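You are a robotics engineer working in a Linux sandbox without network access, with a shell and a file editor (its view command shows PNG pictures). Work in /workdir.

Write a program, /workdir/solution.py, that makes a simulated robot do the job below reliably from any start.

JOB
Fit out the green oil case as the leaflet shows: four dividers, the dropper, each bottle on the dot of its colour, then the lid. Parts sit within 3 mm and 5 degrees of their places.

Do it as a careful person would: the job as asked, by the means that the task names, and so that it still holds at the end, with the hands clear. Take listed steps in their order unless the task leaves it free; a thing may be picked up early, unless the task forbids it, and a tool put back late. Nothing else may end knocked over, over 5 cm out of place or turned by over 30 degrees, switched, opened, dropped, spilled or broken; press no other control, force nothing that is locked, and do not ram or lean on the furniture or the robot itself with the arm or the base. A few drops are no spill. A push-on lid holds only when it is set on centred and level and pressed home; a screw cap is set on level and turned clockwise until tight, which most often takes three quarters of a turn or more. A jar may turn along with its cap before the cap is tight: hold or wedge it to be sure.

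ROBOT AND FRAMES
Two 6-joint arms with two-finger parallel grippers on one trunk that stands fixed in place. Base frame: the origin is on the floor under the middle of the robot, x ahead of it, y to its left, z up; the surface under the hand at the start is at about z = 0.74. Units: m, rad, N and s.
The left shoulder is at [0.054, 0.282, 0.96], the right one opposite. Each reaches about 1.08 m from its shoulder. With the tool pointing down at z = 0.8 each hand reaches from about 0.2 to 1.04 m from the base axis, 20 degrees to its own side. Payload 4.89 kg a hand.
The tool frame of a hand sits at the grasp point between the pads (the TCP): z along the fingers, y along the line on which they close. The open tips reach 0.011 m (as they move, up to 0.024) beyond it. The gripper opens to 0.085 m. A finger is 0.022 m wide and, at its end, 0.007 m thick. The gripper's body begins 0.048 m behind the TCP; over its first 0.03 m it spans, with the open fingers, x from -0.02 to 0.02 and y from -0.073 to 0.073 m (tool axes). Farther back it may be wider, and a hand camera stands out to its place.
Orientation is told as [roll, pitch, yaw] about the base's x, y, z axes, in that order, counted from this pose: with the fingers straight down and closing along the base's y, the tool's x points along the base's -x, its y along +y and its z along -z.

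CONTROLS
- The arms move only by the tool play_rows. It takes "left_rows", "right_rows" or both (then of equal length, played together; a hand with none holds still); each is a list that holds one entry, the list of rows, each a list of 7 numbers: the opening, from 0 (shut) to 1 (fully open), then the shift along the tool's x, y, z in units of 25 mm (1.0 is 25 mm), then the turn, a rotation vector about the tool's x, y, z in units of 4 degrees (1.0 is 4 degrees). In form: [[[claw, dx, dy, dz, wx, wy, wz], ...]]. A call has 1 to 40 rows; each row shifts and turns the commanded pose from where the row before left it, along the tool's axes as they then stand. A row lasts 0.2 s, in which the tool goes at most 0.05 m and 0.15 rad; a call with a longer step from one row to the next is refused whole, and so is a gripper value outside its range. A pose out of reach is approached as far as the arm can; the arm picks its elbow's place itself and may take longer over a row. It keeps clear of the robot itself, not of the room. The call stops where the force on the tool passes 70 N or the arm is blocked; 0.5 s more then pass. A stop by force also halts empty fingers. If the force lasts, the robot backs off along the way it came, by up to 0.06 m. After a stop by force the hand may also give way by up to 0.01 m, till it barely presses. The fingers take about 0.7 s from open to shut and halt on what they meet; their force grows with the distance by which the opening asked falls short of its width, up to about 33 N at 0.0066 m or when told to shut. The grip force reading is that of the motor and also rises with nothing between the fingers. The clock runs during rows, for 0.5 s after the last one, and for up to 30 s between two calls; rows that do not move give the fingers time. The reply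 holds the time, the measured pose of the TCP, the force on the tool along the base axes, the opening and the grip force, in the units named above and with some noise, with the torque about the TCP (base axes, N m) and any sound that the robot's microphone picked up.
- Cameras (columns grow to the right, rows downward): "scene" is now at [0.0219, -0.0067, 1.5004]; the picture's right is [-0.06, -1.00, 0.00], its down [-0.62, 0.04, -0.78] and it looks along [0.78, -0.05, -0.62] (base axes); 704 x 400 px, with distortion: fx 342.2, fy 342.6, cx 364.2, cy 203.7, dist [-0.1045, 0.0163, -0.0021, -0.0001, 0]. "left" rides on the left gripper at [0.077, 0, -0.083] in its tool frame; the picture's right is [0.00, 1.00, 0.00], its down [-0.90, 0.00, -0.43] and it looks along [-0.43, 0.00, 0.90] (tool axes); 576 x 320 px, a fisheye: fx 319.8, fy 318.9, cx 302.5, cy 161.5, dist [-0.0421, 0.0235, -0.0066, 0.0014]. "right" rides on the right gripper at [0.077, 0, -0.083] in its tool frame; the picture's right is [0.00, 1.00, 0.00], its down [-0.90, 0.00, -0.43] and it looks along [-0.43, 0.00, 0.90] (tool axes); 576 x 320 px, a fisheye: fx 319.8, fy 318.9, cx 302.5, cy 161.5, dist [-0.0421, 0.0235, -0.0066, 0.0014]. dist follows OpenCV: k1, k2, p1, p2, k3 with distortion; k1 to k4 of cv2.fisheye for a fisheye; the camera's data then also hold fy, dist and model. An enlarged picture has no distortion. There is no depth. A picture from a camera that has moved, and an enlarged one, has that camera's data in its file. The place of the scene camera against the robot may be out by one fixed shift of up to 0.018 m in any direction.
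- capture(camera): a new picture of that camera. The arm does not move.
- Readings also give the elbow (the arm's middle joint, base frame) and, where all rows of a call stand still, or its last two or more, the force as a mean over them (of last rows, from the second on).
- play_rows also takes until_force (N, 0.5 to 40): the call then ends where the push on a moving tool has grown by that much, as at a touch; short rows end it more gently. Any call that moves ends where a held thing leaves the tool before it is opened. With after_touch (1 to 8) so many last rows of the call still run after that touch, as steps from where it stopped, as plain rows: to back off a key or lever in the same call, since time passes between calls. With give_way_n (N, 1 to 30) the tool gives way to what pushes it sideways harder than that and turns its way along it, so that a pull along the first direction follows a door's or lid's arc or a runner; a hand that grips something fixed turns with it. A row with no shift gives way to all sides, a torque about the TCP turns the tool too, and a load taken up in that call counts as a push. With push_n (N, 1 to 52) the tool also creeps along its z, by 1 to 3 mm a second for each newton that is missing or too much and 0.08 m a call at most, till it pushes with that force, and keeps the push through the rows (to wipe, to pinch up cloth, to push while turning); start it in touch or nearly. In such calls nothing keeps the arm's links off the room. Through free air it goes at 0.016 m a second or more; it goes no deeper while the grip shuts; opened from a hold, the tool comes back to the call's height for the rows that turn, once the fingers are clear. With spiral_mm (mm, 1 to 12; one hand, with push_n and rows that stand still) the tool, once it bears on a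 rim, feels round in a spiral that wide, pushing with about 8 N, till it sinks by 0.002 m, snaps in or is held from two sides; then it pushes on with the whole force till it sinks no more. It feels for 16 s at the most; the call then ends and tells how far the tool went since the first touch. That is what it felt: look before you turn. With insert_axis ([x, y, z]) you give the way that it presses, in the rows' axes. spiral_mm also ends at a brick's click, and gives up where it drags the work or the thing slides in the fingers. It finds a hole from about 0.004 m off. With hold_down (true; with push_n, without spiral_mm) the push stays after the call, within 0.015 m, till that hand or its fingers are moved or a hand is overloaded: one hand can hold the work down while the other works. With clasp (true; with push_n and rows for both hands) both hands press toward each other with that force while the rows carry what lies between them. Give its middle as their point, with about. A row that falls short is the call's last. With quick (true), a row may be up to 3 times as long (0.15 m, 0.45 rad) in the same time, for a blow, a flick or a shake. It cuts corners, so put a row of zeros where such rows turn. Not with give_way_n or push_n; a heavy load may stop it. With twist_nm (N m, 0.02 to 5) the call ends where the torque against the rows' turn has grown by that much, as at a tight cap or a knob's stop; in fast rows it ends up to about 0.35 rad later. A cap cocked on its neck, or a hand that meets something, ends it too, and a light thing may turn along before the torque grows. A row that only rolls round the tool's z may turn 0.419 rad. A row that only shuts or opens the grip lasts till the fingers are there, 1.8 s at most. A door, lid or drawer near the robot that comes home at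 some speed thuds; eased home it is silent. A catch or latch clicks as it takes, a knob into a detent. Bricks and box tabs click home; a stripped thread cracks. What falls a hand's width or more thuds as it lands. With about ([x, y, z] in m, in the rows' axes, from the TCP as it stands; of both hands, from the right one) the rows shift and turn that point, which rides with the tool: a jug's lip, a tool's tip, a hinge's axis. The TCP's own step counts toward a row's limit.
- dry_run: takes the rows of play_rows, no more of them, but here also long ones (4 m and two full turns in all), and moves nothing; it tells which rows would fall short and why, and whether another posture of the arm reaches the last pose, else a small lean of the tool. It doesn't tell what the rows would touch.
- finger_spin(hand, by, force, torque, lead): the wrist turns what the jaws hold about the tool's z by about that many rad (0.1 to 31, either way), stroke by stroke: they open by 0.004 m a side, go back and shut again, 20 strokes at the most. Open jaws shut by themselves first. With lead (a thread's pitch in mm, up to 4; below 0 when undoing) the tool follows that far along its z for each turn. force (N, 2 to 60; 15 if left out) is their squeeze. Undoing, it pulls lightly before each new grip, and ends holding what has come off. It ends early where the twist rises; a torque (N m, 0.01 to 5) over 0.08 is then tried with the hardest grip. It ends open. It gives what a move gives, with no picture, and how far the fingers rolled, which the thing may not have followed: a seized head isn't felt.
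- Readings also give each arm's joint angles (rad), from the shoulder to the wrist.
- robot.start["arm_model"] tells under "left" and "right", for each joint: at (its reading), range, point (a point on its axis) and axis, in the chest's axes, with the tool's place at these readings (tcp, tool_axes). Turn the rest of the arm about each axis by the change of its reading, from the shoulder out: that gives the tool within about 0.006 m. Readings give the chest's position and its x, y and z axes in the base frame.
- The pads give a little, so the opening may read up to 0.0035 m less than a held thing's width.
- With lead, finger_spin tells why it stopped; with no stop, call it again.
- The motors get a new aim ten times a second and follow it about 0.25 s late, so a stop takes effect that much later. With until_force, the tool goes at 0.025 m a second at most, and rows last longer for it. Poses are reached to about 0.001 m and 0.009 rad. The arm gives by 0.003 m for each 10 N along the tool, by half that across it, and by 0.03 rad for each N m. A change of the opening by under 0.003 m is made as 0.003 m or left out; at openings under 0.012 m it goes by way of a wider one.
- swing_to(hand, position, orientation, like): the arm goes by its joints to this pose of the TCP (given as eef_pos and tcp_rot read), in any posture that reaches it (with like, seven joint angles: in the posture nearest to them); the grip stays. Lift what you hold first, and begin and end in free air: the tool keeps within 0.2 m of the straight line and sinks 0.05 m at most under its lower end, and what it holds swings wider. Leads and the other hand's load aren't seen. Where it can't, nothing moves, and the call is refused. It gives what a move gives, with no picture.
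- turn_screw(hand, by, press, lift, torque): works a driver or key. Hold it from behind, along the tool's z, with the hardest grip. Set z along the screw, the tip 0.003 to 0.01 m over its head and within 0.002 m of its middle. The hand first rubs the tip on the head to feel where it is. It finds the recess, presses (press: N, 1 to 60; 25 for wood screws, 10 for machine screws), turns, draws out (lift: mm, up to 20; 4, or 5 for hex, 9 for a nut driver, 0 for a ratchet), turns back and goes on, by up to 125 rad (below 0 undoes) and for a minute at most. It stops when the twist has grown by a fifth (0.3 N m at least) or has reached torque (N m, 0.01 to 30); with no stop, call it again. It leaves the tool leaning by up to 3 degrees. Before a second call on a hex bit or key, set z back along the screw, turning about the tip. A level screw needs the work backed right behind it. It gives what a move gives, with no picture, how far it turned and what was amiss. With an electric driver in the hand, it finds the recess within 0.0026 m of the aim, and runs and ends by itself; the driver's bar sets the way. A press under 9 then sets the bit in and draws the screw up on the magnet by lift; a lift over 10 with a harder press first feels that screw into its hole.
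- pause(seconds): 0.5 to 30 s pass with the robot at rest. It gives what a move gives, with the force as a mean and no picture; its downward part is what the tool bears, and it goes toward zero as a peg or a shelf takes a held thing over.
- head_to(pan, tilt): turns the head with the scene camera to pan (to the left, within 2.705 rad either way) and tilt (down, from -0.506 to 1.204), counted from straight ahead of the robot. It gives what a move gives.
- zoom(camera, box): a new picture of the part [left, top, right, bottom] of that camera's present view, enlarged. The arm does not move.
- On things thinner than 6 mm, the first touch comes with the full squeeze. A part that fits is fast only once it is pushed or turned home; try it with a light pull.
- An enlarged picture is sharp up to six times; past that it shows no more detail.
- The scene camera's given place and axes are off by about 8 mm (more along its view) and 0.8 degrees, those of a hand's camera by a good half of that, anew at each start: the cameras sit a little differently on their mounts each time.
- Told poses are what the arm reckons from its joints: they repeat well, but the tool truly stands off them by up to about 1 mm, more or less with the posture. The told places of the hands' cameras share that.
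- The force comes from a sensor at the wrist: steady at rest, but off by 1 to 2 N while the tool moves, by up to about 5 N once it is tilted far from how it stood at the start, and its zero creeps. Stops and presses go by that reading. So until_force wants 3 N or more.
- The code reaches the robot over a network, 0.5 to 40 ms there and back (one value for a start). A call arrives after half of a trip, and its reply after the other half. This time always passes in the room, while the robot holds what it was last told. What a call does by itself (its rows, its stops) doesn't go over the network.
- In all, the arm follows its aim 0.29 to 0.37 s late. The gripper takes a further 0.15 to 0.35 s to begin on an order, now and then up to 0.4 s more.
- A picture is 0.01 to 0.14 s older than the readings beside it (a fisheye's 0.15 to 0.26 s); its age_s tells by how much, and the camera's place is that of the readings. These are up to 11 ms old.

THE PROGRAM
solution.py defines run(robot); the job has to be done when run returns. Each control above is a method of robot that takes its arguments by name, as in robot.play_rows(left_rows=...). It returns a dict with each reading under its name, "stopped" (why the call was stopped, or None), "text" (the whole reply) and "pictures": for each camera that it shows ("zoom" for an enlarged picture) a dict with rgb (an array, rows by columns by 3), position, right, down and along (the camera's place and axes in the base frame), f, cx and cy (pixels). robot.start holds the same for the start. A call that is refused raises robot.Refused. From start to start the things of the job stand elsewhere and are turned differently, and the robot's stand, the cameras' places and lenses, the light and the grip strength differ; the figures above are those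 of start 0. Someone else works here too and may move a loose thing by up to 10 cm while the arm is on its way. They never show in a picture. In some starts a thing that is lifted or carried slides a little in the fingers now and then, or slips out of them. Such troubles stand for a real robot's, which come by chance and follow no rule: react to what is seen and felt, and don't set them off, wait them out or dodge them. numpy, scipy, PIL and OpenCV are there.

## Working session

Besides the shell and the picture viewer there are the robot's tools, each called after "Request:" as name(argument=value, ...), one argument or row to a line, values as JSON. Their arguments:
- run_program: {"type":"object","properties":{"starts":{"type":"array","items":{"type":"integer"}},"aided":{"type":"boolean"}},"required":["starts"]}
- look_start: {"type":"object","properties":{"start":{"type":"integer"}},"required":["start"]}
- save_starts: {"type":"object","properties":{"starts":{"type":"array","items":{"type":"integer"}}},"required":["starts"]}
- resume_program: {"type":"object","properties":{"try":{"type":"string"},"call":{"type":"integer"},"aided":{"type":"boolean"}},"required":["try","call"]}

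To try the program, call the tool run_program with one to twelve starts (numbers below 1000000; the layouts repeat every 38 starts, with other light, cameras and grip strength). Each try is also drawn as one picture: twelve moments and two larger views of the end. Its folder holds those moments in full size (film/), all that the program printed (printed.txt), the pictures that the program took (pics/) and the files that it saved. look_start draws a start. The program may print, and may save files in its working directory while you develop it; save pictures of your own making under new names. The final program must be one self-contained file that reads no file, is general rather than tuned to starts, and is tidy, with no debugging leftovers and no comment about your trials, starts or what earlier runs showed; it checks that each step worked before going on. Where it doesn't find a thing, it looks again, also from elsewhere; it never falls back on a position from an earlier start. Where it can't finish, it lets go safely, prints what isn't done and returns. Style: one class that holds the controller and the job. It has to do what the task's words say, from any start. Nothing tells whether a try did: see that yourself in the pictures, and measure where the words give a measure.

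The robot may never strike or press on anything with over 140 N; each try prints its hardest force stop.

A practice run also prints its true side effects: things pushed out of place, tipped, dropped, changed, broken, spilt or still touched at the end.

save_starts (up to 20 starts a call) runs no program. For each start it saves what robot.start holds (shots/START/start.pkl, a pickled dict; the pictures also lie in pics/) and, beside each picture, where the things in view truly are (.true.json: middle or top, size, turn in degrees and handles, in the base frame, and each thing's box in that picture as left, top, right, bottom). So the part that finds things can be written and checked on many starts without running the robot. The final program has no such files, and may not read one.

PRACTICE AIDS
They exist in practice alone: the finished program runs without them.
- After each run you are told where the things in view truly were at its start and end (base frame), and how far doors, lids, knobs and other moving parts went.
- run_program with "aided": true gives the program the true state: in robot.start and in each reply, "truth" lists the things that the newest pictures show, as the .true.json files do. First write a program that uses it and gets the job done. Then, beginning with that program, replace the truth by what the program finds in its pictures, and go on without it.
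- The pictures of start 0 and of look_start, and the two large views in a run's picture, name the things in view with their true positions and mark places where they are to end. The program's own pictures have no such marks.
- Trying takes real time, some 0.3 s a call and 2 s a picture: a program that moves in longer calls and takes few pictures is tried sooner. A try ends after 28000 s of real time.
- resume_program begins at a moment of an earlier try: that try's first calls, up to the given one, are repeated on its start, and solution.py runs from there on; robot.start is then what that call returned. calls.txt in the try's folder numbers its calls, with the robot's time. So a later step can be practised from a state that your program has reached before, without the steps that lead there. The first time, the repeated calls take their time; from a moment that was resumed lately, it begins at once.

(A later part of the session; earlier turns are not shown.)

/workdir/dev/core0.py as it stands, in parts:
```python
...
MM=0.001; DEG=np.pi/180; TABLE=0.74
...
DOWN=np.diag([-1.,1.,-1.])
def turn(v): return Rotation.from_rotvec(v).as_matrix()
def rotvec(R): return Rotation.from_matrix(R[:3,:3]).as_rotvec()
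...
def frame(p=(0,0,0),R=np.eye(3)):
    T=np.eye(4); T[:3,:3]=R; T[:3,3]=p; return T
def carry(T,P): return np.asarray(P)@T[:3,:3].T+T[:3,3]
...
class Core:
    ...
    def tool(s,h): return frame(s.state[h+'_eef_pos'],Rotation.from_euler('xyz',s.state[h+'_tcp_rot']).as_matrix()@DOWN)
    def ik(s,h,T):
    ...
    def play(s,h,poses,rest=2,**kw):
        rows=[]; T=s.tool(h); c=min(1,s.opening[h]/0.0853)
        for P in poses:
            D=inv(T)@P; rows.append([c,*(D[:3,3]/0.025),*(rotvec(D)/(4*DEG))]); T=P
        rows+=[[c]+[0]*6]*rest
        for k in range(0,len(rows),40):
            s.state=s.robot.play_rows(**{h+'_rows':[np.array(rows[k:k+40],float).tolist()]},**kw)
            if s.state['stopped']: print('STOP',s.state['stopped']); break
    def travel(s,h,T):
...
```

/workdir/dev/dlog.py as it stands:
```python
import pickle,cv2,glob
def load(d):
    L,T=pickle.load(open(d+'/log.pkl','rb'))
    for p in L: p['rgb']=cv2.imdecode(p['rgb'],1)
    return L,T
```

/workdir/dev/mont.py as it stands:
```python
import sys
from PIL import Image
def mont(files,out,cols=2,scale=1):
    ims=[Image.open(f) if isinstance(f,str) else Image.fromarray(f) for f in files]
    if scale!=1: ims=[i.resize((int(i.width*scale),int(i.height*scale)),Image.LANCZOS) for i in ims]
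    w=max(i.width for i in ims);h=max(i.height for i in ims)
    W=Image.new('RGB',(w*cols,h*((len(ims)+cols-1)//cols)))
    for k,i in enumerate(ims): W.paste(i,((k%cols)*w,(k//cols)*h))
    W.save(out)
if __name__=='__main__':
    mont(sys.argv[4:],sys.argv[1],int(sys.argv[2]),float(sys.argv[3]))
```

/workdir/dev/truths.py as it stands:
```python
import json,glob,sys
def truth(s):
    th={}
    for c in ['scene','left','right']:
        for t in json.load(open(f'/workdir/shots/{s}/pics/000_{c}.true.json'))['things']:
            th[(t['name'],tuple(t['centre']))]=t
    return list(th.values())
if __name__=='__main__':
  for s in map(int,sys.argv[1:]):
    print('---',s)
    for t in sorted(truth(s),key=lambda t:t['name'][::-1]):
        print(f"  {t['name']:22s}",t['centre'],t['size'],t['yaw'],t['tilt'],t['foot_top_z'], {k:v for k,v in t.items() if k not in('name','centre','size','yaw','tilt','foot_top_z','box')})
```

View /workdir/start0/pics/000_scene.png

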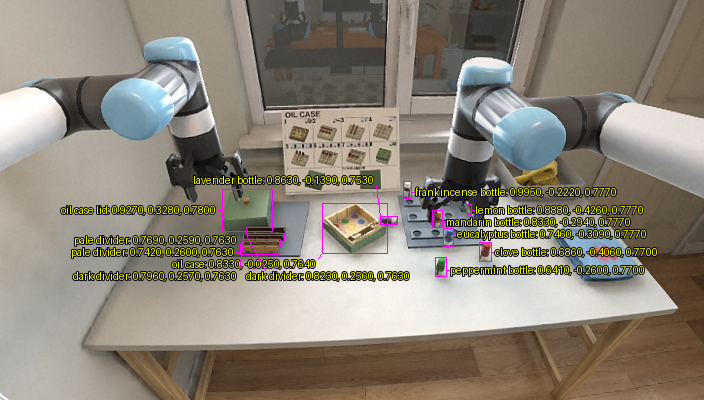

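```bash
cd /workdir && cat dev/stats.py && python dev/stats.py | head -60; python dev/truths.py 0; cat shots/0/pics/000_scene.true.json | head -60
```

```text
from truths import truth
import numpy as np
for s in range(38):
    T=truth(s)
    g=lambda n:[t for t in T if n in t['name']]
    c=[t for t in T if t['name']=='oil case'][0]
    l=g('lid'); d=g('dropper'); b=g('bottle'); dv=g('divider')
    print(s,'case',c['centre'],c['yaw'],'| lid',[(x['centre'],x['yaw'],x['tilt']) for x in l],'| div',len(dv),np.round(np.mean([x['centre'] for x in dv],0),3),dv[0]['yaw'],'| drop',[(x['centre'],x['yaw'],x['tilt']) for x in d], len(b))
    print('      ',[(x['name'][:4],x['centre'],x['yaw'],x['tilt']) for x in b if x['tilt']>0])
0 case [0.833, -0.025, 0.764] -144.0 | lid [([0.927, 0.328, 0.78], -176.0, 0)] | div 4 [0.782 0.258 0.763] -93.0 | drop [([0.974, -0.424, 0.756], 79.0, 9)] 9
       [('lave', [0.863, -0.139, 0.753], -6.0, 90), ('gera', [1.05, -0.337, 0.752], 86.0, 90)]
1 case [0.814, -0.043, 0.764] 91.0 | lid [([0.886, 0.269, 0.78], 90.0, 0)] | div 4 [0.74  0.198 0.763] -94.0 | drop [([0.961, -0.35, 0.748], 6.0, 99)] 9
       [('clov', [0.708, -0.171, 0.752], 180.0, 90)]
2 case [0.868, 0.096, 0.764] 174.0 | lid [([0.905, 0.44, 0.779], -111.0, 4)] | div 4 [0.734 0.39  0.763] -99.0 | drop [([0.815, -0.315, 0.762], -90.0, 0)] 9
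       [('tea ', [0.9, -0.046, 0.752], -1.0, 90), ('pepp', [0.737, -0.05, 0.752], 179.0, 90)]
3 case [0.785, -0.039, 0.764] 114.0 | lid [([0.934, 0.274, 0.78], -93.0, 0)] | div 4 [0.752 0.247 0.763] -90.0 | drop [([0.822, -0.325, 0.764], -23.0, 9)] 9
       [('lave', [0.793, -0.17, 0.752], 0.0, 90), ('tea ', [0.91, -0.154, 0.752], -179.0, 90), ('fran', [0.992, -0.315, 0.753], -90.0, 90)]
4 case [0.885, -0.074, 0.764] -175.0 | lid [([1.002, 0.323, 0.78], -142.0, 4)] | div 4 [0.799 0.272 0.763] -91.0 | drop [([0.865, -0.415, 0.762], -90.0, 0)] 9
       [('tea ', [0.887, -0.167, 0.767], 46.0, 50)]
5 case [0.863, 0.016, 0.764] 171.0 | lid [([0.905, 0.342, 0.78], -151.0, 4)] | div 4 [0.74  0.263 0.763] -91.0 | drop [([0.818, -0.148, 0.757], 178.0, 22)] 9
       [('tea ', [0.926, -0.42, 0.752], 179.0, 90), ('mand', [0.996, -0.331, 0.752], -89.0, 90)]
6 case [0.802, -0.113, 0.764] 146.0 | lid [([0.884, 0.234, 0.78], 178.0, 0)] | div 4 [0.733 0.246 0.763] -95.0 | drop [([0.732, -0.473, 0.756], -32.0, 63)] 9
       [('lave', [0.99, -0.361, 0.753], -93.0, 90), ('euca', [0.632, -0.432, 0.752], 88.0, 90), ('tea ', [0.856, -0.212, 0.752], 147.0, 90)]
7 case [0.863, 0.058, 0.764] -166.0 | lid [([0.884, 0.308, 0.78], -92.0, 0)] | div 4 [0.748 0.312 0.763] -92.0 | drop [([0.912, -0.358, 0.757], -161.0, 4)] 9
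       [('mand', [0.764, -0.439, 0.752], 180.0, 90), ('clov', [0.715, -0.435, 0.753], -4.0, 90), ('fran', [0.976, -0.237, 0.752], -100.0, 90)]
8 case [0.827, 0.064, 0.764] 152.0 | lid [([0.945, 0.403, 0.78], 12.0, 0)] | div 4 [0.796 0.363 0.763] -87.0 | drop [([0.935, -0.232, 0.764], 9.0, 9)] 9
       [('lave', [1.045, -0.286, 0.752], 87.0, 90), ('tea ', [1.043, -0.226, 0.752], 87.0, 90), ('mand', [0.828, -0.063, 0.753], -165.0, 90)]
9 case [0.828, 0.044, 0.764] -82.0 | lid [([0.917, 0.386, 0.779], -135.0, 5)] | div 4 [0.74  0.304 0.763] -94.0 | drop [([0.754, -0.399, 0.756], 18.0, 0)] 9
       [('lave', [0.982, -0.348, 0.752], 89.0, 90), ('pepp', [0.635, -0.238, 0.752], 91.0, 90)]
10 case [0.847, -0.043, 0.764] 153.0 | lid [([0.902, 0.313, 0.779], 100.0, 4)] | div 4 [0.741 0.222 0.763] -83.0 | drop [([0.986, -0.415, 0.748], 47.0, 63)] 9
       [('lave', [0.829, -0.167, 0.753], 20.0, 90), ('mand', [0.761, -0.483, 0.752], 178.0, 90), ('fran', [0.977, -0.226, 0.768], 115.0, 46)]
11 case [0.872, 0.13, 0.764] -52.0 | lid [([0.944, 0.439, 0.78], 169.0, 0)] | div 4 [0.794 0.407 0.763] -90.0 | drop [([1.108, -0.233, 0.748], -149.0, 163)] 9
       [('lave', [1.046, -0.178, 0.752], 87.0, 90), ('lemo', [0.88, -0.001, 0.752], 175.0, 90), ('mand', [0.795, -0.007, 0.752], -1.0, 90), ('clov', [0.695, -0.29, 0.752], -93.0, 90)]
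12 case [0.856, -0.094, 0.764] -71.0 | lid [([0.932, 0.236, 0.779], -92.0, 4)] | div 4 [0.744 0.153 0.763] -89.0 | drop [([0.823, -0.407, 0.764], -176.0, 9)] 9
       [('lave', [0.995, -0.473, 0.752], -92.0, 90), ('tea ', [0.977, -0.286, 0.768], 117.0, 45), ('lemo', [0.991, -0.359, 0.753], -87.0, 90), ('gera', [0.902, -0.204, 0.752], 180.0, 90), ('fran', [0.998, -0.427, 0.752], -90.0, 90)]
13 case [0.847, -0.013, 0.764] -10.0 | lid [([0.872, 0.264, 0.78], -100.0, 0)] | div 4 [0.737 0.289 0.763] -100.0 | drop [([0.758, -0.33, 0.756], 160.0, 9)] 9
       [('euca', [0.7, -0.103, 0.753], 178.0, 90), ('pepp', [0.636, -0.194, 0.752], -92.0, 90), ('lemo', [1.002, -0.216, 0.752], -94.0, 90), ('clov', [0.655, -0.27, 0.752], -89.0, 90)]
14 case [0.783, 0.121, 0.764] -134.0 | lid [([0.934, 0.449, 0.779], -18.0, 4)] | div 4 [0.736 0.39  0.763] -96.0 | drop [([0.748, -0.373, 0.748], 76.0, 52)] 9
       [('euca', [0.646, -0.065, 0.752], 90.0, 90), ('lemo', [0.914, -0.34, 0.752], -6.0, 90)]
15 case [0.727, -0.057, 0.764] 48.0 | lid [([0.906, 0.288, 0.779], 115.0, 4)] | div 4 [0.732 0.217 0.763] -90.0 | drop [([0.773, -0.29, 0.756], 178.0, 0)] 9
       [('lave', [0.921, -0.147, 0.752], -179.0, 90), ('tea ', [0.971, -0.256, 0.768], -98.0, 46), ('fran', [0.991, -0.343, 0.752], 93.0, 90)]
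16 case [0.786, 0.072, 0.764] 91.0 | lid [([0.881, 0.435, 0.779], 174.0, 4)] | div 4 [0.736 0.342 0.763] -93.0 | drop [([0.896, -0.341, 0.751], 158.0, 7)] 9
       [('fran', [0.756, -0.06, 0.752], -179.0, 90)]
17 case [0.837, 0.075, 0.764] -136.0 | lid [([0.917, 0.391, 0.78], -173.0, 0)] | div 4 [0.737 0.378 0.763] -98.0 | drop [([0.801, -0.356, 0.751], -7.0, 14)] 9
       [('tea ', [0.895, -0.048, 0.752], 2.0, 90), ('mand', [0.992, -0.218, 0.753], 92.0, 90)]
18 case [0.81, 0.007, 0.764] -90.0 | lid [([0.88, 0.353, 0.78], -74.0, 0)] | div 4 [0.738 0.285 0.763] -89.0 | drop [([0.864, -0.186, 0.756], -8.0, 9)] 9
       [('euca', [0.734, -0.108, 0.752], -4.0, 90), ('pepp', [0.726, -0.436, 0.752], -3.0, 90), ('gera', [0.993, -0.261, 0.752], 87.0, 90)]
19 case [0.787, 0.012, 0.764] 142.0 | lid [([0.87, 0.371, 0.78], -91.0, 0)] | div 4 [0.737 0.28  0.763] -87.0 | drop [([0.817, -0.364, 0.762], -91.0, 0)] 9
       [('lave', [0.913, -0.107, 0.752], 176.0, 90), ('tea ', [0.997, -0.341, 0.752], -93.0, 90), ('mand', [0.997, -0.259, 0.752], 92.0, 90), ('gera', [0.755, -0.1, 0.752], 1.0, 90)]
20 case [0.794, -0.003, 0.764] 132.0 | lid [([0.957, 0.381, 0.779], -130.0, 4)] | div 4 [0.742 0.32  0.763] -88.0 | drop [([0.882, -0.26, 0.764], -167.0, 9)] 9
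       [('tea ', [0.972, -0.201, 0.765], -21.0, 59), ('lemo', [0.935, -0.441, 0.752], 176.0, 90), ('mand', [0.995, -0.315, 0.752], 88.0, 90), ('fran', [0.781, -0.435, 0.752], -178.0, 90)]
21 case [0.834, -0.001, 0.764] 89.0 | lid [([0.874, 0.268, 0.78], -99.0, 0)] | div 4 [0.738 0.289 0.763] -99.0 | drop [([0.787, -0.086, 0.748], -102.0, 81)] 9
       [('lave', [0.978, -0.337, 0.752], 92.0, 90), ('euca', [0.649, -0.24, 0.753], 91.0, 90), ('lemo', [0.988, -0.384, 0.752], -88.0, 90), ('gera', [0.915, -0.096, 0.753], 172.0, 90)]
22 case [0.822, -0.027, 0.764] 145.0 | lid [([0.908, 0.355, 0.779], 70.0, 4)] | div 4 [0.741 0.255 0.763] -80.0 | drop [([0.762, -0.429, 0.756], -129.0, 3)] 9
       [('pepp', [0.7, -0.156, 0.753], -180.0, 90), ('clov', [0.642, -0.281, 0.752], 92.0, 90), ('gera', [0.916, -0.15, 0.752], 176.0, 90), ('fran', [0.982, -0.295, 0.753], -102.0, 90)]
23 case [0.867, 0.082, 0.764] 63.0 | lid [([0.931, 0.369, 0.78], -89.0, 0)] | div 4 [0.794 0.367 0.763] -89.0 | drop [([0.91, -0.133, 0.761], 88.0, 4)] 9
       [('lemo', [0.987, -0.384, 0.752], -180.0, 90), ('gera', [1.04, -0.187, 0.753], -91.0, 90)]
24 case [0.863, 0.068, 0.764] 112.0 | lid [([0.94, 0.387, 0.78], 65.0, 0)] | div 4 [0.786 0.347 0.763] -95.0 | drop [([0.878, -0.463, 0.748], 117.0, 37)] 9
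       [('pepp', [0.686, -0.151, 0.752], 94.0, 90), ('lemo', [1.035, -0.291, 0.752], 89.0, 90), ('mand', [1.019, -0.162, 0.768], 83.0, 49)]
25 case [0.819, 0.0, 0.764] -127.0 | lid [([0.919, 0.359, 0.779], 50.0, 4)] | div 4 [0.74  0.271 0.763] -92.0 | drop [([0.859, -0.165, 0.757], 32.0, 27)] 9
       []
26 case [0.792, 0.075, 0.764] 96.0 | lid [([0.933, 0.418, 0.78], -71.0, 6)] | div 4 [0.739 0.399 0.763] -100.0 | drop [([0.918, -0.402, 0.748], 141.0, 155)] 9
       [('lave', [0.764, -0.054, 0.753], -179.0, 90), ('euca', [0.708, -0.39, 0.752], -180.0, 90), ('tea ', [0.989, -0.221, 0.752], -88.0, 90), ('lemo', [0.988, -0.325, 0.753], 91.0, 90), ('mand', [0.885, -0.008, 0.753], 148.0, 90)]
27 case [0.812, 0.08, 0.764] 21.0 | lid [([0.895, 0.486, 0.78], 177.0, 4)] | div 4 [0.733 0.421 0.763] -89.0 | drop [([0.9, -0.275, 0.756], 1.0, 9)] 9
       [('euca', [0.731, -0.027, 0.752], 1.0, 90), ('lemo', [0.972, -0.066, 0.766], -133.0, 55), ('mand', [0.896, -0.02, 0.752], -5.0, 90)]
28 case [0.816, -0.026, 0.764] 38.0 | lid [([0.961, 0.32, 0.779], 56.0, 4)] | div 4 [0.736 0.277 0.763] -94.0 | drop [([0.837, -0.496, 0.748], -51.0, 27)] 9
       [('pepp', [0.642, -0.221, 0.752], -88.0, 90), ('gera', [0.951, -0.487, 0.752], -171.0, 90), ('fran', [0.888, -0.493, 0.752], -178.0, 90)]
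29 case [0.749, -0.093, 0.764] 159.0 | lid [([0.959, 0.243, 0.779], 57.0, 4)] | div 4 [0.744 0.194 0.763] -92.0 | drop [([0.743, -0.485, 0.756], -103.0, 9)] 9
       [('gera', [0.899, -0.217, 0.753], 1.0, 90), ('fran', [0.989, -0.488, 0.752], 89.0, 90)]
--- 0
  oil case lid           [0.927, 0.328, 0.78] [0.153, 0.141, 0.065] -176.0 0 [0.748, 0.813] {}
  tea tree bottle        [0.949, -0.38, 0.777] [0.025, 0.025, 0.059] -113.0 0 [0.748, 0.807] {}
  frankincense bottle    [0.995, -0.222, 0.777] [0.025, 0.025, 0.059] 122.0 0 [0.748, 0.807] {}
  clove bottle           [0.686, -0.406, 0.77] [0.025, 0.025, 0.059] 13.0 0 [0.74, 0.799] {}
  geranium bottle        [1.05, -0.337, 0.752] [0.025, 0.025, 0.059] 86.0 90 [0.735, 0.77] {}
  mandarin bottle        [0.833, -0.294, 0.777] [0.025, 0.025, 0.059] 139.0 0 [0.748, 0.807] {}
  lemon bottle           [0.888, -0.426, 0.777] [0.025, 0.025, 0.059] -40.0 0 [0.748, 0.807] {}
  lavender bottle        [0.863, -0.139, 0.753] [0.025, 0.025, 0.059] -6.0 90 [0.738, 0.767] {}
  eucalyptus bottle      [0.746, -0.309, 0.777] [0.025, 0.025, 0.059] -171.0 0 [0.748, 0.807] {}
  peppermint bottle      [0.641, -0.26, 0.77] [0.025, 0.025, 0.059] 43.0 0 [0.74, 0.799] {}
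  oil case               [0.833, -0.025, 0.764] [0.153, 0.141, 0.048] -144.0 0 [0.74, 0.788] {}
  pale divider           [0.769, 0.259, 0.763] [0.11, 0.003, 0.03] -93.0 0 [0.748, 0.778] {}
  pale divider           [0.742, 0.26, 0.763] [0.11, 0.003, 0.03] -93.0 0 [0.748, 0.778] {}
  dark divider           [0.823, 0.256, 0.763] [0.122, 0.003, 0.03] -93.0 0 [0.748, 0.778] {}
  dark divider           [0.796, 0.257, 0.763] [0.122, 0.003, 0.03] -93.0 0 [0.748, 0.778] {}
  glass dropper          [0.974, -0.424, 0.756] [0.016, 0.092, 0.016] 79.0 9 [0.747, 0.765] {}
{"time_s": 0.0, "things": [{"name": "oil case", "centre": [0.833, -0.025, 0.764], "size": [0.153, 0.141, 0.048], "yaw": -144.0, "tilt": 0, "foot_top_z": [0.74, 0.788], "box": [322, 203, 387, 253]}, {"name": "pale divider", "centre": [0.769, 0.259, 0.763], "size": [0.11, 0.003, 0.03], "yaw": -93.0, "tilt": 0, "foot_top_z": [0.748, 0.778], "box": [243, 239, 280, 247]}, {"name": "dark divider", "centre": [0.823, 0.256, 0.763], "size": [0.122, 0.003, 0.03], "yaw": -93.0, "tilt": 0, "foot_top_z": [0.748, 0.778], "box": [246, 227, 285, 235]}, {"name": "pale divider", "centre": [0.742, 0.26, 0.763], "size": [0.11, 0.003, 0.03], "yaw": -93.0, "tilt": 0, "foot_top_z": [0.748, 0.778], "box": [240, 245, 279, 254]}, {"name": "dark divider", "centre": [0.796, 0.257, 0.763], "size": [0.122, 0.003, 0.03], "yaw": -93.0, "tilt": 0, "foot_top_z": [0.748, 0.778], "box": [243, 233, 284, 241]}, {"name": "glass dropper", "centre": [0.974, -0.424, 0.756], "size": [0.016, 0.092, 0.016], "yaw": 79.0, "tilt": 9, "foot_top_z": [0.747, 0.765]}, {"name": "lavender bottle", "centre": [0.863, -0.139, 0.753], "size": [0.025, 0.025, 0.059], "yaw": -6.0, "tilt": 90, "foot_top_z": [0.738, 0.767], "box": [380, 216, 397, 224]}, {"name": "eucalyptus bottle",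 "centre": [0.746, -0.309, 0.777], "size": [0.025, 0.025, 0.059], "yaw": -171.0, "tilt": 0, "foot_top_z": [0.748, 0.807], "box": [443, 228, 453, 246]}, {"name": "tea tree bottle", "centre": [0.949, -0.38, 0.777], "size": [0.025, 0.025, 0.059], "yaw": -113.0, "tilt": 0, "foot_top_z": [0.748, 0.807]}, {"name": "peppermint bottle", "centre": [0.641, -0.26, 0.77], "size": [0.025, 0.025, 0.059], "yaw": 43.0, "tilt": 0, "foot_top_z": [0.74, 0.799], "box": [435, 257, 446, 276]}, {"name": "lemon bottle", "centre": [0.888, -0.426, 0.777], "size": [0.025, 0.025, 0.059], "yaw": -40.0, "tilt": 0, "foot_top_z": [0.748, 0.807], "box": [467, 204, 471, 214]}, {"name": "mandarin bottle", "centre": [0.833, -0.294, 0.777], "size": [0.025, 0.025, 0.059], "yaw": 139.0, "tilt": 0, "foot_top_z": [0.748, 0.807], "box": [432, 210, 442, 227]}, {"name": "clove bottle", "centre": [0.686, -0.406, 0.77], "size": [0.025, 0.025, 0.059], "yaw": 13.0, "tilt": 0, "foot_top_z": [0.74, 0.799], "box": [479, 242, 491, 261]}, {"name": "geranium bottle", "centre": [1.05, -0.337, 0.752], "size": [0.025, 0.025, 0.059], "yaw": 86.0, "tilt": 90, "foot_top_z": [0.735, 0.77]}, {"name": "frankincense bottle", "centre": [0.995, -0.222, 0.777], "size": [0.025, 0.025, 0.059], "yaw": 122.0, "tilt": 0, "foot_top_z": [0.748, 0.807], "box": [403, 181, 411, 198]}, {"name": "oil case lid", "centre": [0.927, 0.328, 0.78], "size": [0.153, 0.141, 0.065], "yaw": -176.0, "tilt": 0, "foot_top_z": [0.748, 0.813], "box": [222, 189, 272, 231]}]}
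```

```bash
cd /workdir/dev && python -c "
from dlog import load
from mont import mont
L,T=load('/workdir/runs/007_start12')
print([(i,p['tag'],p['cam'],p['rgb'].shape) for i,p in enumerate(L)])
ims=[p['rgb'] for p in L if p['tag']=='overz']
mont(ims,'/workdir/view/a.png',4,0.85)
"
```

```text
[(0, 'scene', 'scene', (400, 704, 3)), (1, 'over', 'right', (320, 576, 3)), (2, 'overz', 'right', (576, 576, 3)), (3, 'case', 'right', (576, 576, 3)), (4, 'case', 'right', (576, 576, 3)), (5, 'case', 'right', (576, 576, 3)), (6, 'case', 'right', (576, 576, 3)), (7, 'over', 'right', (320, 576, 3)), (8, 'overz', 'right', (576, 576, 3)), (9, 'overz', 'right', (576, 576, 3)), (10, 'overz', 'right', (576, 576, 3)), (11, 'overz', 'right', (576, 576, 3)), (12, 'glass dropper', 'right', (576, 576, 3)), (13, 'glass dropper', 'right', (576, 576, 3)), (14, 'tea tree bottle', 'right', (576, 576, 3)), (15, 'tea tree bottle', 'right', (576, 576, 3)), (16, 'frankincense bottle', 'right', (576, 576, 3)), (17, 'frankincense bottle', 'right', (576, 576, 3)), (18, 'lavender bottle', 'right', (576, 576, 3)), (19, 'lavender bottle', 'right', (576, 576, 3)), (20, 'over', 'left', (320, 576, 3)), (21, 'overz', 'left', (576, 576, 3)), (22, 'case', 'left', (576, 576, 3)), (23, 'case', 'left', (576, 576, 3)), (24, 'case', 'left', (576, 576, 3)), (25, 'over', 'left', (320, 576, 3)), (26, 'overz', 'left', (576, 576, 3)), (27, 'div', 'left', (576, 576, 3)), (28, 'div', 'left', (576, 576, 3)), (29, 'lid', 'left', (576, 576, 3)), (30, 'lid', 'left', (576, 576, 3))]
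```

View /workdir/view/a.png

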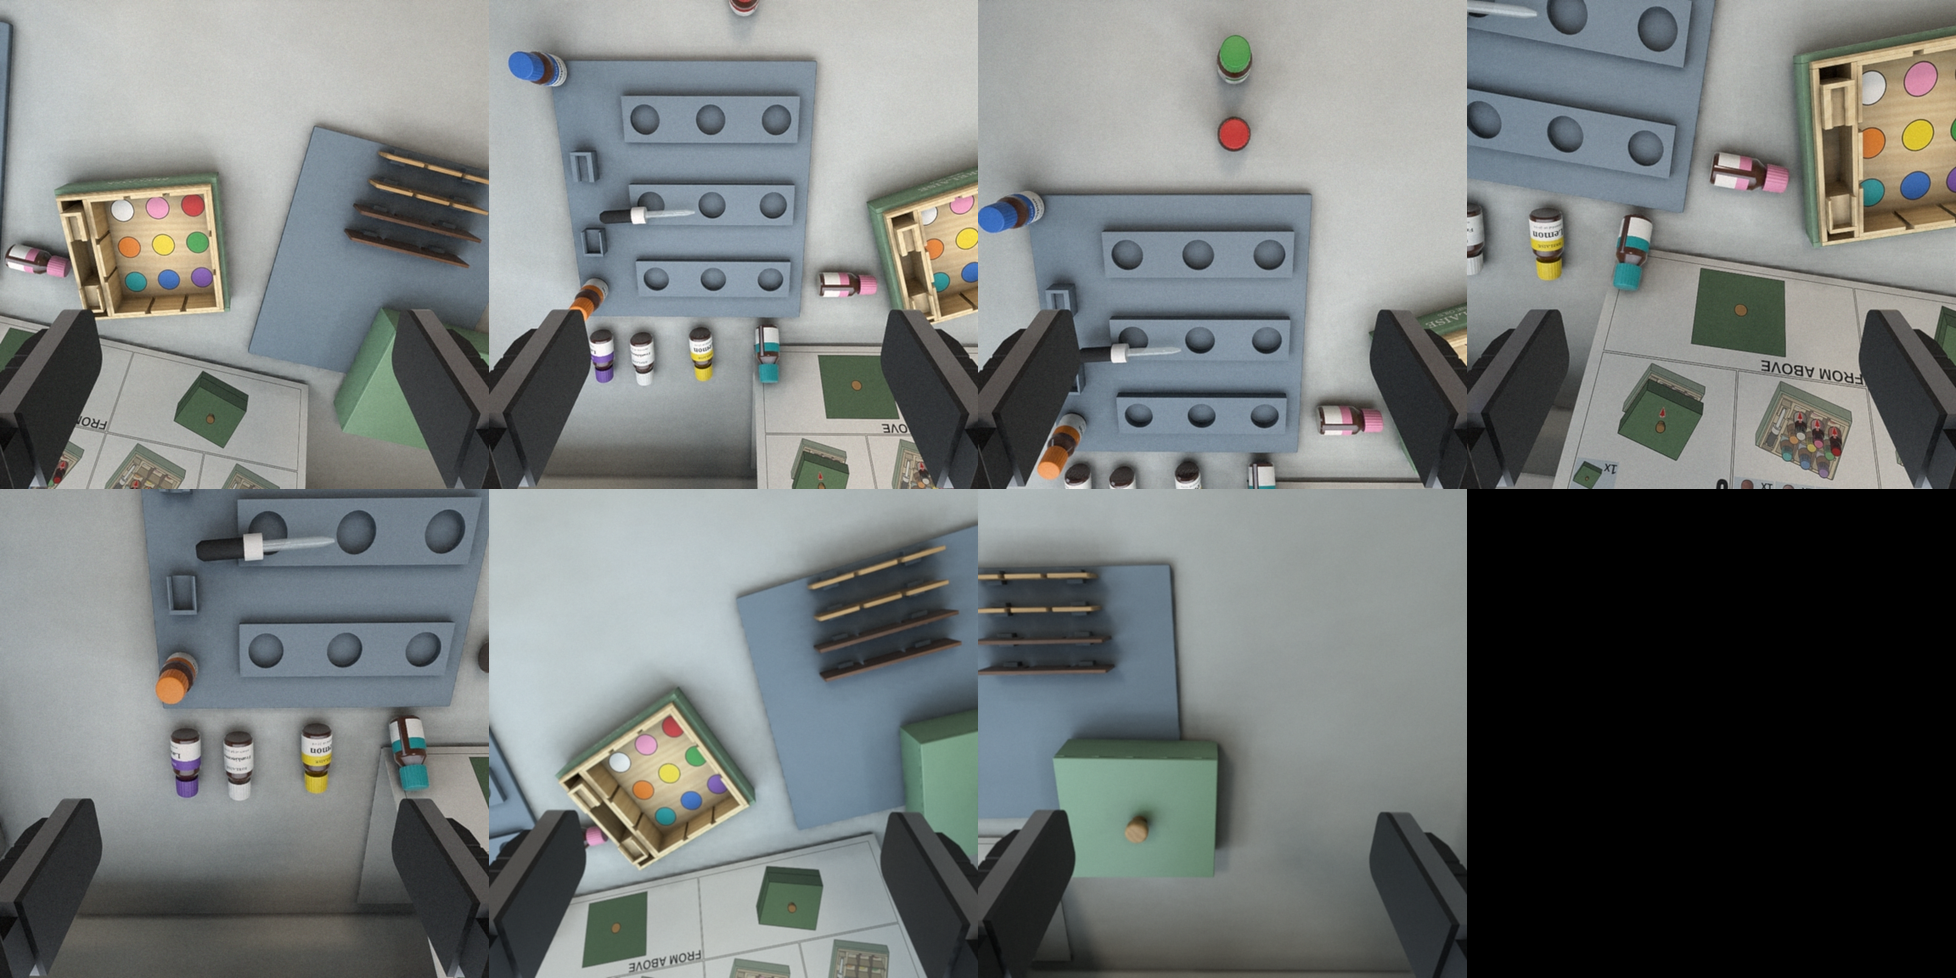

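```bash
cd /workdir && cat > dev/exp1.py <<'EOF'
import pickle
def tip(w): return 0.011+np.sqrt(0.0575**2-(w/2-0.0057)**2)-0.044
class E(Core):
    def note(s,r): s.truth=r.get('truth',[])
    def snap(s,cam,tag=None,box=None):
        r=s.robot.capture(camera=cam) if box is None else s.robot.zoom(camera=cam,box=box)
        s.note(r)
        if tag:
            p=dict(list(r['pictures'].values())[0]); p['rgb']=cv2.imencode('.png',p['rgb'])[1]
            h=s.hand
            p.update(tag=tag,cam=cam,hand=h,tool=s.tool(h),width=s.state[h+'_width'],truth=r['truth']); s.log.append(p)
        return s.truth
    def find(s,name,near=None):
        ts=[t for t in s.truth if t['name']==name]
        if not ts: return None
        return ts[0] if near is None else min(ts,key=lambda t:norm(np.array(t['centre'])-near))
    def line(s,h,T,step=0.04,**kw):
        A=s.tool(h); w=rotvec(inv(A)@T); n=int(max(1,np.ceil(max(norm(T[:3,3]-A[:3,3])/step,norm(w)/0.14))))
        s.play(h,[frame(A[:3,3]+(T[:3,3]-A[:3,3])*(k+1)/n,A[:3,:3]@turn(w*(k+1)/n)) for k in range(n)],**kw)
    def fine(s,h,T):
        for k in range(3):
            D=inv(s.tool(h))@T
            if norm(D[:3,3])<0.0006 and norm(rotvec(D))<0.005: break
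            s.line(h,T)
    def grip(s,h,w):
        s.opening[h]=w; s.play(h,[],rest=4); return s.state[h+'_width']
    def inhand(s,h,name,tag,pic=False):
        s.snap(h,tag+':'+name if pic else None,[142,0,462,320] if pic else None); T=s.tool(h); t=s.find(name,T[:3,3])
        if t is None: print('   ',tag,'not seen'); return
        ty=np.degrees(np.arctan2(-T[1,0],-T[0,0]))
        print('   ',tag,np.round(carry(inv(T),t['centre'])*1000,1),'yaw',round((t['yaw']-ty+180)%360-180,1),'tilt',t['tilt'],'w',s.state[h+'_width'],'F',s.state[h+'_force'],'Tq',s.state[h+'_wrist_torque'])
        return t
    def best(s,h,p,yaws,tilt=0):
        out=[]
        for y in yaws:
            T=frame(p,turn(Z*y)@DOWN@turn(Y*tilt)); q=s.ik(h,T)
            if q is not None and q[2]>0.06 and abs(q[5])<2.9: out.append((abs(q[5]),T))
        return min(out,key=lambda a:a[0])[1] if out else None
def up(T,d): return frame(T[:3,3]+Z*d,T[:3,:3])
def run(robot):
    s=E(robot); s.hand='left'
    s.travel('left',frame([0.45,0.35,1.05],DOWN)); s.travel('right',frame([0.45,-0.4,1.05],DOWN))
    s.snap('scene'); all0=list(s.truth)
    def case():
        t=s.find('oil case') or s.lastcase; s.lastcase=t
        R=turn(Z*t['yaw']*DEG); return frame(np.array([*t['centre'][:2],0.74])-R@X*0.012,R),t['yaw']*DEG
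    C,cy=case()
    divs=sorted([t for t in all0 if 'divider' in t['name']],key=lambda t:t['centre'][0]); h='left'
    def move(h,t,gz,open_,place,pyaws,gyaws,press,hover=0.07):
        s.hand=h; name=t['name']; print(name,t['centre'])
        for k in range(2):
            G=s.best(h,np.array(t['centre'])+Z*gz,gyaws(t))
            if G is None: print('  no reach'); return
            s.opening[h]=open_; s.travel(h,up(G,0.09)); s.snap(h); t2=s.find(name,np.array(t['centre']))
            if t2 is None: print('  GONE'); return
            d=norm(np.array(t2['centre'])-t['centre']); t=t2
            if d<0.002: break
            print('  MOVED',t2)
        s.fine(h,up(G,0.09)); s.line(h,up(G,0.025)); s.line(h,G,step=0.01,until_force=6); s.fine(h,G)
        s.grip(h,0); s.inhand(h,name,'grip',True)
        s.line(h,up(G,0.015),step=0.005); s.inhand(h,name,'lift1')
        s.line(h,up(G,0.1)); s.inhand(h,name,'lift2')
        C,cy=case(); P=s.best(h,carry(C,place)+Z*gz,[cy+a for a in pyaws])
        if P is None: print('  no reach place'); P=G
        s.travel(h,up(P,0.11)); t3=s.inhand(h,name,'over',True)
        C2,cy2=case()
        if norm(C2-C)>0.002: print('  CASE MOVED',s.lastcase); P=s.best(h,carry(C2,place)+Z*gz,[cy2+a for a in pyaws])
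        if t3 is None: return
        off=carry(inv(s.tool(h)),t3['centre']); off[2]=0
        if norm(off)>0.02: print('  LOST'); return
        if norm(off)>0.0012: P=P@frame(-off)
        s.line(h,up(P,hover)); s.fine(h,up(P,hover)); s.inhand(h,name,'hover')
        s.line(h,up(P,-0.004),step=0.005,until_force=press,rest=0)
        print('  down',np.round((s.tool(h)[:3,3]-P[:3,3])*1000,1),s.state[h+'_force'],s.state['text'][-150:] if 'lid' in name or 'click' in s.state['text'] else '')
        if 'lid' in name:
            for f in (20,40):
                s.line(h,up(s.tool(h),-0.015),step=0.003,until_force=f,rest=0); print('  press',np.round((s.tool(h)[:3,3]-P[:3,3])*1000,1),s.state[h+'_force'],'click' in s.state['text'])
            s.line(h,up(s.tool(h),0.015))if 0 else None
        s.grip(h,s.state[h+'_width']+0.008); s.line(h,up(P,0.1)); s.snap(h,'done:'+name,[142,0,462,320]); t4=s.find(name,P[:3,3]); C,cy=case()
        if t4: print('  end',np.round((carry(inv(C),t4['centre'])-place)*1000,1),round((t4['yaw']-cy/DEG+180)%360-180),t4['tilt'],s.lastcase['centre'],s.lastcase['yaw'])
    for t,pl,a in zip(divs,[(0,20,20),(0,-20,20),(18,0,20),(-18,0,20)],[0,0,np.pi/2,np.pi/2]):
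        move('left',t,0.015-0.012+tip(0.003),0.016,np.array(pl)*MM,[a,a+np.pi],lambda t:[t['yaw']*DEG,t['yaw']*DEG+np.pi],8,0.04)
    s.travel('left',frame([0.45,0.35,1.05],DOWN))
    slots=dict(lavender=(-36,40),eucalyptus=(0,40),tea=(36,40),peppermint=(-36,0),lemon=(0,0),mandarin=(36,0),clove=(-36,-40),geranium=(0,-40),frankincense=(36,-40))
    for t in all0:
        if 'bottle' in t['name'] and t['tilt']==0:
            move('right',t,0.0295-0.015+tip(0.02),0.036,np.array([*slots[t['name'].split()[0]],34.5])*MM,np.arange(4)*np.pi/2,lambda t:[0],4,0.045)
    s.travel('right',frame([0.45,-0.4,1.05],DOWN))
    t=[t for t in all0 if 'lid' in t['name']][0]
    move('left',t,0.0325-0.016+tip(0.02),0.045,np.array([12,0,29+32.5])*MM,[0,np.pi],lambda t:[t['yaw']*DEG,t['yaw']*DEG+np.pi],6,0.045)
    s.travel('left',frame([0.45,0.35,1.05],DOWN))
    pickle.dump((s.log,{}),open('log.pkl','wb'))
EOF
cat dev/core0.py dev/exp1.py > solution.py && python -c "import solution"
```

```text
(no output)
```

Request:
run_program(
  starts=[19],
  aided=true,
)

```text
start 19: the program crashed; ended at 232 s after 185 calls; force stops 0; side effects: case clove is still touched; picture: runs/008_start19/film.png
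truly, at the start (base frame, m): oil case middle [0.787, 0.012, 0.764], turned 142.0 degrees; pale divider middle [0.723, 0.279, 0.763], turned -87.0 degrees; dark divider middle [0.777, 0.282, 0.763], turned -87.0 degrees; pale divider middle [0.697, 0.278, 0.763], turned -87.0 degrees; dark divider middle [0.75, 0.281, 0.763], turned -87.0 degrees; glass dropper middle [0.817, -0.364, 0.762], turned -91.0 degrees; lavender bottle middle [0.913, -0.107, 0.752], turned 176.0 degrees; eucalyptus bottle middle [0.608, -0.178, 0.77], turned 93.0 degrees; tea tree bottle middle [0.997, -0.341, 0.752], turned -93.0 degrees; peppermint bottle middle [0.699, -0.373, 0.777], turned 65.0 degrees; lemon bottle middle [0.9, -0.377, 0.777], turned -147.0 degrees; mandarin bottle middle [0.997, -0.259, 0.752], turned 92.0 degrees; clove bottle middle [0.66, -0.296, 0.77], turned 54.0 degrees; geranium bottle middle [0.755, -0.1, 0.752], turned 1.0 degrees; frankincense bottle middle [0.853, -0.249, 0.777], turned -76.0 degrees; oil case lid middle [0.87, 0.371, 0.78], turned -91.0 degrees
truly, at the end (base frame, m): oil case middle [0.789, 0.012, 0.764], turned 142.0 degrees; pale divider middle [0.81, 0.021, 0.761], turned -38.0 degrees; dark divider middle [0.813, -0.006, 0.761], turned 52.0 degrees; pale divider middle [0.786, -0.011, 0.761], turned -38.0 degrees; dark divider middle [0.784, 0.016, 0.761], turned 52.0 degrees; glass dropper middle [0.817, -0.364, 0.762], turned -91.0 degrees; lavender bottle middle [0.913, -0.107, 0.752], turned 176.0 degrees; eucalyptus bottle middle [0.774, -0.026, 0.776], turned 146.0 degrees; tea tree bottle middle [0.997, -0.341, 0.752], turned -93.0 degrees; peppermint bottle middle [0.827, -0.018, 0.776], turned 117.0 degrees; lemon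 bottle middle [0.798, 0.005, 0.776], turned -95.0 degrees; mandarin bottle middle [0.997, -0.259, 0.752], turned 92.0 degrees; clove bottle middle [0.66, -0.296, 0.87], turned 54.0 degrees; geranium bottle middle [0.755, -0.1, 0.752], turned 1.0 degrees; frankincense bottle middle [0.853, -0.249, 0.777], turned -76.0 degrees; oil case lid middle [0.869, 0.371, 0.78], turned -91.0 degrees
 [-0.2, 0.1, -1.1] Tq [0.01, -0.03, 0.0]
    over [ 0.3  0.  38.2] yaw 64.5 tilt 1 w 0.0195 F [0.1, 0.0, -0.7] Tq [0.01, -0.01, -0.01]
    hover [ 0.1 -0.3 38.3] yaw 64.0 tilt 1 w 0.0195 F [0.2, 0.5, -0.4] Tq [-0.07, 0.01, -0.01]
STOP stopped in row 10 (right hand): the force on the tool changed by as much as was asked; the commanded pose now lies on the row's line, as far along as the tool got
  down [-0.1 -0.1  0.6] [0.3, -0.1, 0.7] 
  end [-0.4  0.2  1.5] -25 0 [0.789, 0.012, 0.764] 142.0
lemon bottle [0.9, -0.377, 0.777]
    grip [-0.4  0.4 37.1] yaw -146.9 tilt 0 w 0.0195 F [-0.1, 0.1, -0.2] Tq [0.03, -0.02, -0.02]
    lift1 [-0.3  0.1 37.8] yaw -147.4 tilt 0 w 0.0195 F [0.3, 0.3, -1.1] Tq [-0.05, 0.03, -0.01]
    lift2 [-0.5  0.  37.9] yaw -146.9 tilt 1 w 0.0195 F [0.0, 0.4, -1.3] Tq [-0.06, 0.0, -0.01]
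    over [-0.   0.2 37.7] yaw -147.1 tilt 0 w 0.0195 F [-0.3, -0.4, -0.8] Tq [0.06, -0.05, -0.02]
    hover [-0.3  0.2 38.1] yaw -147.1 tilt 0 w 0.0195 F [0.3, -0.3, -0.8] Tq [0.04, 0.02, 0.0]
STOP stopped in row 10 (right hand): the force on the tool changed by as much as was asked; the commanded pose now lies on the row's line, as far along as the tool got
  down [-0.5 -0.3 -0.3] [0.2, 0.3, 0.1] 
  end [ 0.6 -0.   1.5] 123 0 [0.789, 0.012, 0.764] 142.0
clove bottle [0.66, -0.296, 0.77]
    grip [ 0.1 -0.1 39.4] yaw 53.1 tilt 1 w 0.0192 F [0.2, 0.4, 0.1] Tq [-0.05, 0.03, -0.01]
    lift1 [ 1.1 -0.  40.1] yaw 53.1 tilt 1 w 0.0192 F [0.2, 0.3, -1.3] Tq [-0.04, 0.03, -0.02]
    lift2 [ 0.   0.  39.7] yaw 53.6 tilt 1 w 0.0192 F [0.2, 0.4, -0.9] Tq [-0.06, 0.02, -0.01]
Traceback (most recent call last):
  File "solution.py", line 145, in run
    move('right',t,0.0295-0.015+tip(0.02),0.036,np.array([*slots[t['name'].split()[0]],34.5])*MM,np.arange(4)*np.pi/2,lambda t:[0],4,0.045)
    ~~~~^^^^^^^^^^^^^^^^^^^^^^^^^^^^^^^^^^^^^^^^^^^^^^^^^^^^^^^^^^^^^^^^^^^^^^^^^^^^^^^^^^^^^^^^^^^^^^^^^^^^^^^^^^^^^^^^^^^^^^^^^^^^^^^^^^^
  File "solution.py", line 123, in move
    s.travel(h,up(P,0.11)); t3=s.inhand(h,name,'over',True)
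    ~~~~~~~~^^^^^^^^^^^^^^
  File "solution.py", line 53, in travel
    P=[s.tool(h)]+[s.fk(h,a+(b-a)*(k+1)/n) for k in range(n)]
                             ~^~
TypeError: unsupported operand type(s) for -: 'NoneType' and 'float'
```

```bash
cd /workdir && cut -c1-170 runs/008_start19/printed.txt | head -60
```

```text
pale divider [0.697, 0.278, 0.763]
    grip [-0.5  0.3 27. ] yaw 0.2 tilt 0 w 0.0029 F [0.0, 0.5, 0.2] Tq [-0.07, 0.0, -0.01]
    lift1 [-0.7  0.3 26.9] yaw -0.3 tilt 1 w 0.0029 F [-0.3, 0.2, -0.2] Tq [-0.01, -0.04, -0.01]
    lift2 [-0.6  0.4 27.1] yaw 0.2 tilt 0 w 0.0029 F [0.2, 0.1, -0.5] Tq [-0.01, 0.04, -0.01]
    over [-0.4  0.6 26.6] yaw -0.0 tilt 0 w 0.0029 F [-0.2, -0.3, 0.4] Tq [0.04, -0.03, 0.0]
    hover [-0.1 -0.1 26.6] yaw 0.1 tilt 0 w 0.0029 F [-0.6, -0.3, 0.3] Tq [0.05, -0.09, 0.0]
STOP stopped in row 9 (left hand): the force on the tool changed by as much as was asked; the commanded pose now lies on the row's line, as far along as the tool got
  down [0.3 0.3 0.5] [-0.7, 0.0, 0.8] 
  end [ 0.2 -0.   1. ] -180 0 [0.788, 0.012, 0.764] 142.0
pale divider [0.723, 0.279, 0.763]
    grip [-0.3  0.6 26.8] yaw -0.1 tilt 0 w 0.0029 F [-0.1, -0.3, 0.3] Tq [0.04, -0.04, 0.0]
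    lift1 [-0.3  0.2 26.3] yaw -0.2 tilt 0 w 0.0029 F [-0.3, 0.8, 0.6] Tq [-0.11, -0.04, -0.02]
    lift2 [ 0.2  0.4 26.5] yaw 0.4 tilt 0 w 0.0029 F [0.0, 0.1, -0.1] Tq [-0.02, 0.0, -0.01]
    over [ 0.3  0.5 26.6] yaw -0.0 tilt 0 w 0.0029 F [-0.4, -0.1, 0.3] Tq [0.0, -0.05, 0.0]
    hover [ 0.2  0.1 26.3] yaw -0.0 tilt 0 w 0.0029 F [-0.3, -0.1, 0.1] Tq [0.01, -0.04, 0.0]
STOP stopped in row 9 (left hand): the force on the tool changed by as much as was asked; the commanded pose now lies on the row's line, as far along as the tool got
  down [-0.7 -0.2  0.2] [-0.6, -0.3, 0.0] 
  end [0.4 0.8 1. ] -180 0 [0.788, 0.012, 0.764] 142.0
dark divider [0.75, 0.281, 0.763]
    grip [-1.5 -0.3 27.4] yaw 0.0 tilt 0 w 0.0029 F [-0.8, 0.0, 0.7] Tq [-0.01, -0.02, -0.02]
    lift1 [-1.2  0.  27.3] yaw -0.1 tilt 0 w 0.0029 F [-0.3, 0.2, 0.1] Tq [-0.02, -0.06, -0.01]
    lift2 [-1.3  0.3 26.9] yaw -0.1 tilt 0 w 0.0029 F [0.3, 0.2, 0.6] Tq [-0.01, 0.03, -0.03]
    over [-0.9 -0.4 29.9] yaw 0.4 tilt 0 w 0.0029 F [0.3, 0.5, 0.0] Tq [-0.07, 0.05, -0.01]
    hover [-0.9 -0.6 30.1] yaw -0.1 tilt 0 w 0.0029 F [-0.3, 0.3, 0.3] Tq [-0.05, -0.05, 0.01]
STOP stopped in row 9 (left hand): the force on the tool changed by as much as was asked; the commanded pose now lies on the row's line, as far along as the tool got
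  down [-0.2 -0.2  3.9] [-0.8, 0.4, 2.1] 
  end [-0.4 -0.7  1. ] -90 0 [0.788, 0.012, 0.764] 142.0
dark divider [0.777, 0.282, 0.763]
    grip [-0.3  0.2 27. ] yaw -0.2 tilt 0 w 0.0029 F [0.7, 0.5, 0.0] Tq [-0.05, -0.01, -0.02]
    lift1 [-0.7 -0.2 26.6] yaw 0.3 tilt 1 w 0.0029 F [-0.3, 0.1, -0.1] Tq [-0.01, -0.05, -0.03]
    lift2 [-0.5 -0.  26.8] yaw -0.2 tilt 0 w 0.0029 F [-0.2, -0.3, -0.4] Tq [0.04, -0.04, -0.01]
    over [-1.1 -0.3 26.7] yaw -0.1 tilt 0 w 0.0029 F [-0.1, 0.6, 0.4] Tq [-0.08, -0.02, 0.0]
    hover [-0.8  0.1 27.3] yaw -0.0 tilt 0 w 0.0029 F [-0.3, -0.2, 0.8] Tq [0.04, -0.04, -0.01]
STOP stopped in row 9 (left hand): the force on the tool changed by as much as was asked; the commanded pose now lies on the row's line, as far along as the tool got
  down [ 0.8 -0.   0.7] [0.0, 0.5, 1.3] 
  end [ 0.  -0.6  1. ] -90 0 [0.789, 0.012, 0.764] 142.0
eucalyptus bottle [0.608, -0.178, 0.77]
    grip [-0.2 -0.4 39. ] yaw 94.1 tilt 0 w 0.0195 F [0.4, -0.2, 0.2] Tq [0.04, 0.05, 0.0]
    lift1 [-0.5 -0.4 39.3] yaw 94.1 tilt 0 w 0.0195 F [0.1, 0.1, -1.1] Tq [-0.01, 0.01, 0.0]
    lift2 [-0.7 -0.4 39.4] yaw 93.6 tilt 0 w 0.0195 F [0.0, 0.0, -1.1] Tq [0.0, -0.01, -0.01]
    over [-0.3  0.2 39.7] yaw 94.0 tilt 1 w 0.0195 F [-0.2, -0.2, -0.8] Tq [0.03, -0.04, 0.0]
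    hover [-0.8 -0.2 39.9] yaw 93.6 tilt 1 w 0.0195 F [-0.2, 0.4, -0.6] Tq [-0.04, -0.05, 0.0]
STOP stopped in row 10 (right hand): the force on the tool changed by as much as was asked; the commanded pose now lies on the row's line, as far along as the tool got
  down [-0.1  0.3  1.7] [0.2, 0.4, 0.6] 
  end [ 0.4 -0.8  1.5] 4 0 [0.789, 0.012, 0.764] 142.0
peppermint bottle [0.699, -0.373, 0.777]
    grip [-0.  -0.1 38.1] yaw 65.0 tilt 1 w 0.0195 F [0.2, 0.3, 0.6] Tq [-0.05, 0.04, 0.02]
    lift1 [-0.  -0.2 38.5] yaw 65.0 tilt 1 w 0.0195 F [0.0, 0.1, -1.1] Tq [0.0, -0.02, -0.02]
    lift2 [ 0.4  0.1 38.5] yaw 64.9 tilt 1 w 0.0195 F [-0.2, 0.1, -1.1] Tq [0.01, -0.03, 0.0]
    over [ 0.3  0.  38.2] yaw 64.5 tilt 1 w 0.0195 F [0.1, 0.0, -0.7] Tq [0.01, -0.01, -0.01]
    hover [ 0.1 -0.3 38.3] yaw 64.0 tilt 1 w 0.0195 F [0.2, 0.5, -0.4] Tq [-0.07, 0.01, -0.01]
STOP stopped in row 10 (right hand): the force on the tool changed by as much as was asked; the commanded pose now lies on the row's line, as far along as the tool got
  down [-0.1 -0.1  0.6] [0.3, -0.1, 0.7] 
  end [-0.4  0.2  1.5] -25 0 [0.789, 0.012, 0.764] 142.0
lemon bottle [0.9, -0.377, 0.777]
    grip [-0.4  0.4 37.1] yaw -146.9 tilt 0 w 0.0195 F [-0.1, 0.1, -0.2] Tq [0.03, -0.02, -0.02]
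    lift1 [-0.3  0.1 37.8] yaw -147.4 tilt 0 w 0.0195 F [0.3, 0.3, -1.1] Tq [-0.05, 0.03, -0.01]
    lift2 [-0.5  0.  37.9] yaw -146.9 tilt 1 w 0.0195 F [0.0, 0.4, -1.3] Tq [-0.06, 0.0, -0.01]
    over [-0.   0.2 37.7] yaw -147.1 tilt 0 w 0.0195 F [-0.3, -0.4, -0.8] Tq [0.06, -0.05, -0.02]
    hover [-0.3  0.2 38.1] yaw -147.1 tilt 0 w 0.0195 F [0.3, -0.3, -0.8] Tq [0.04, 0.02, 0.0]
```

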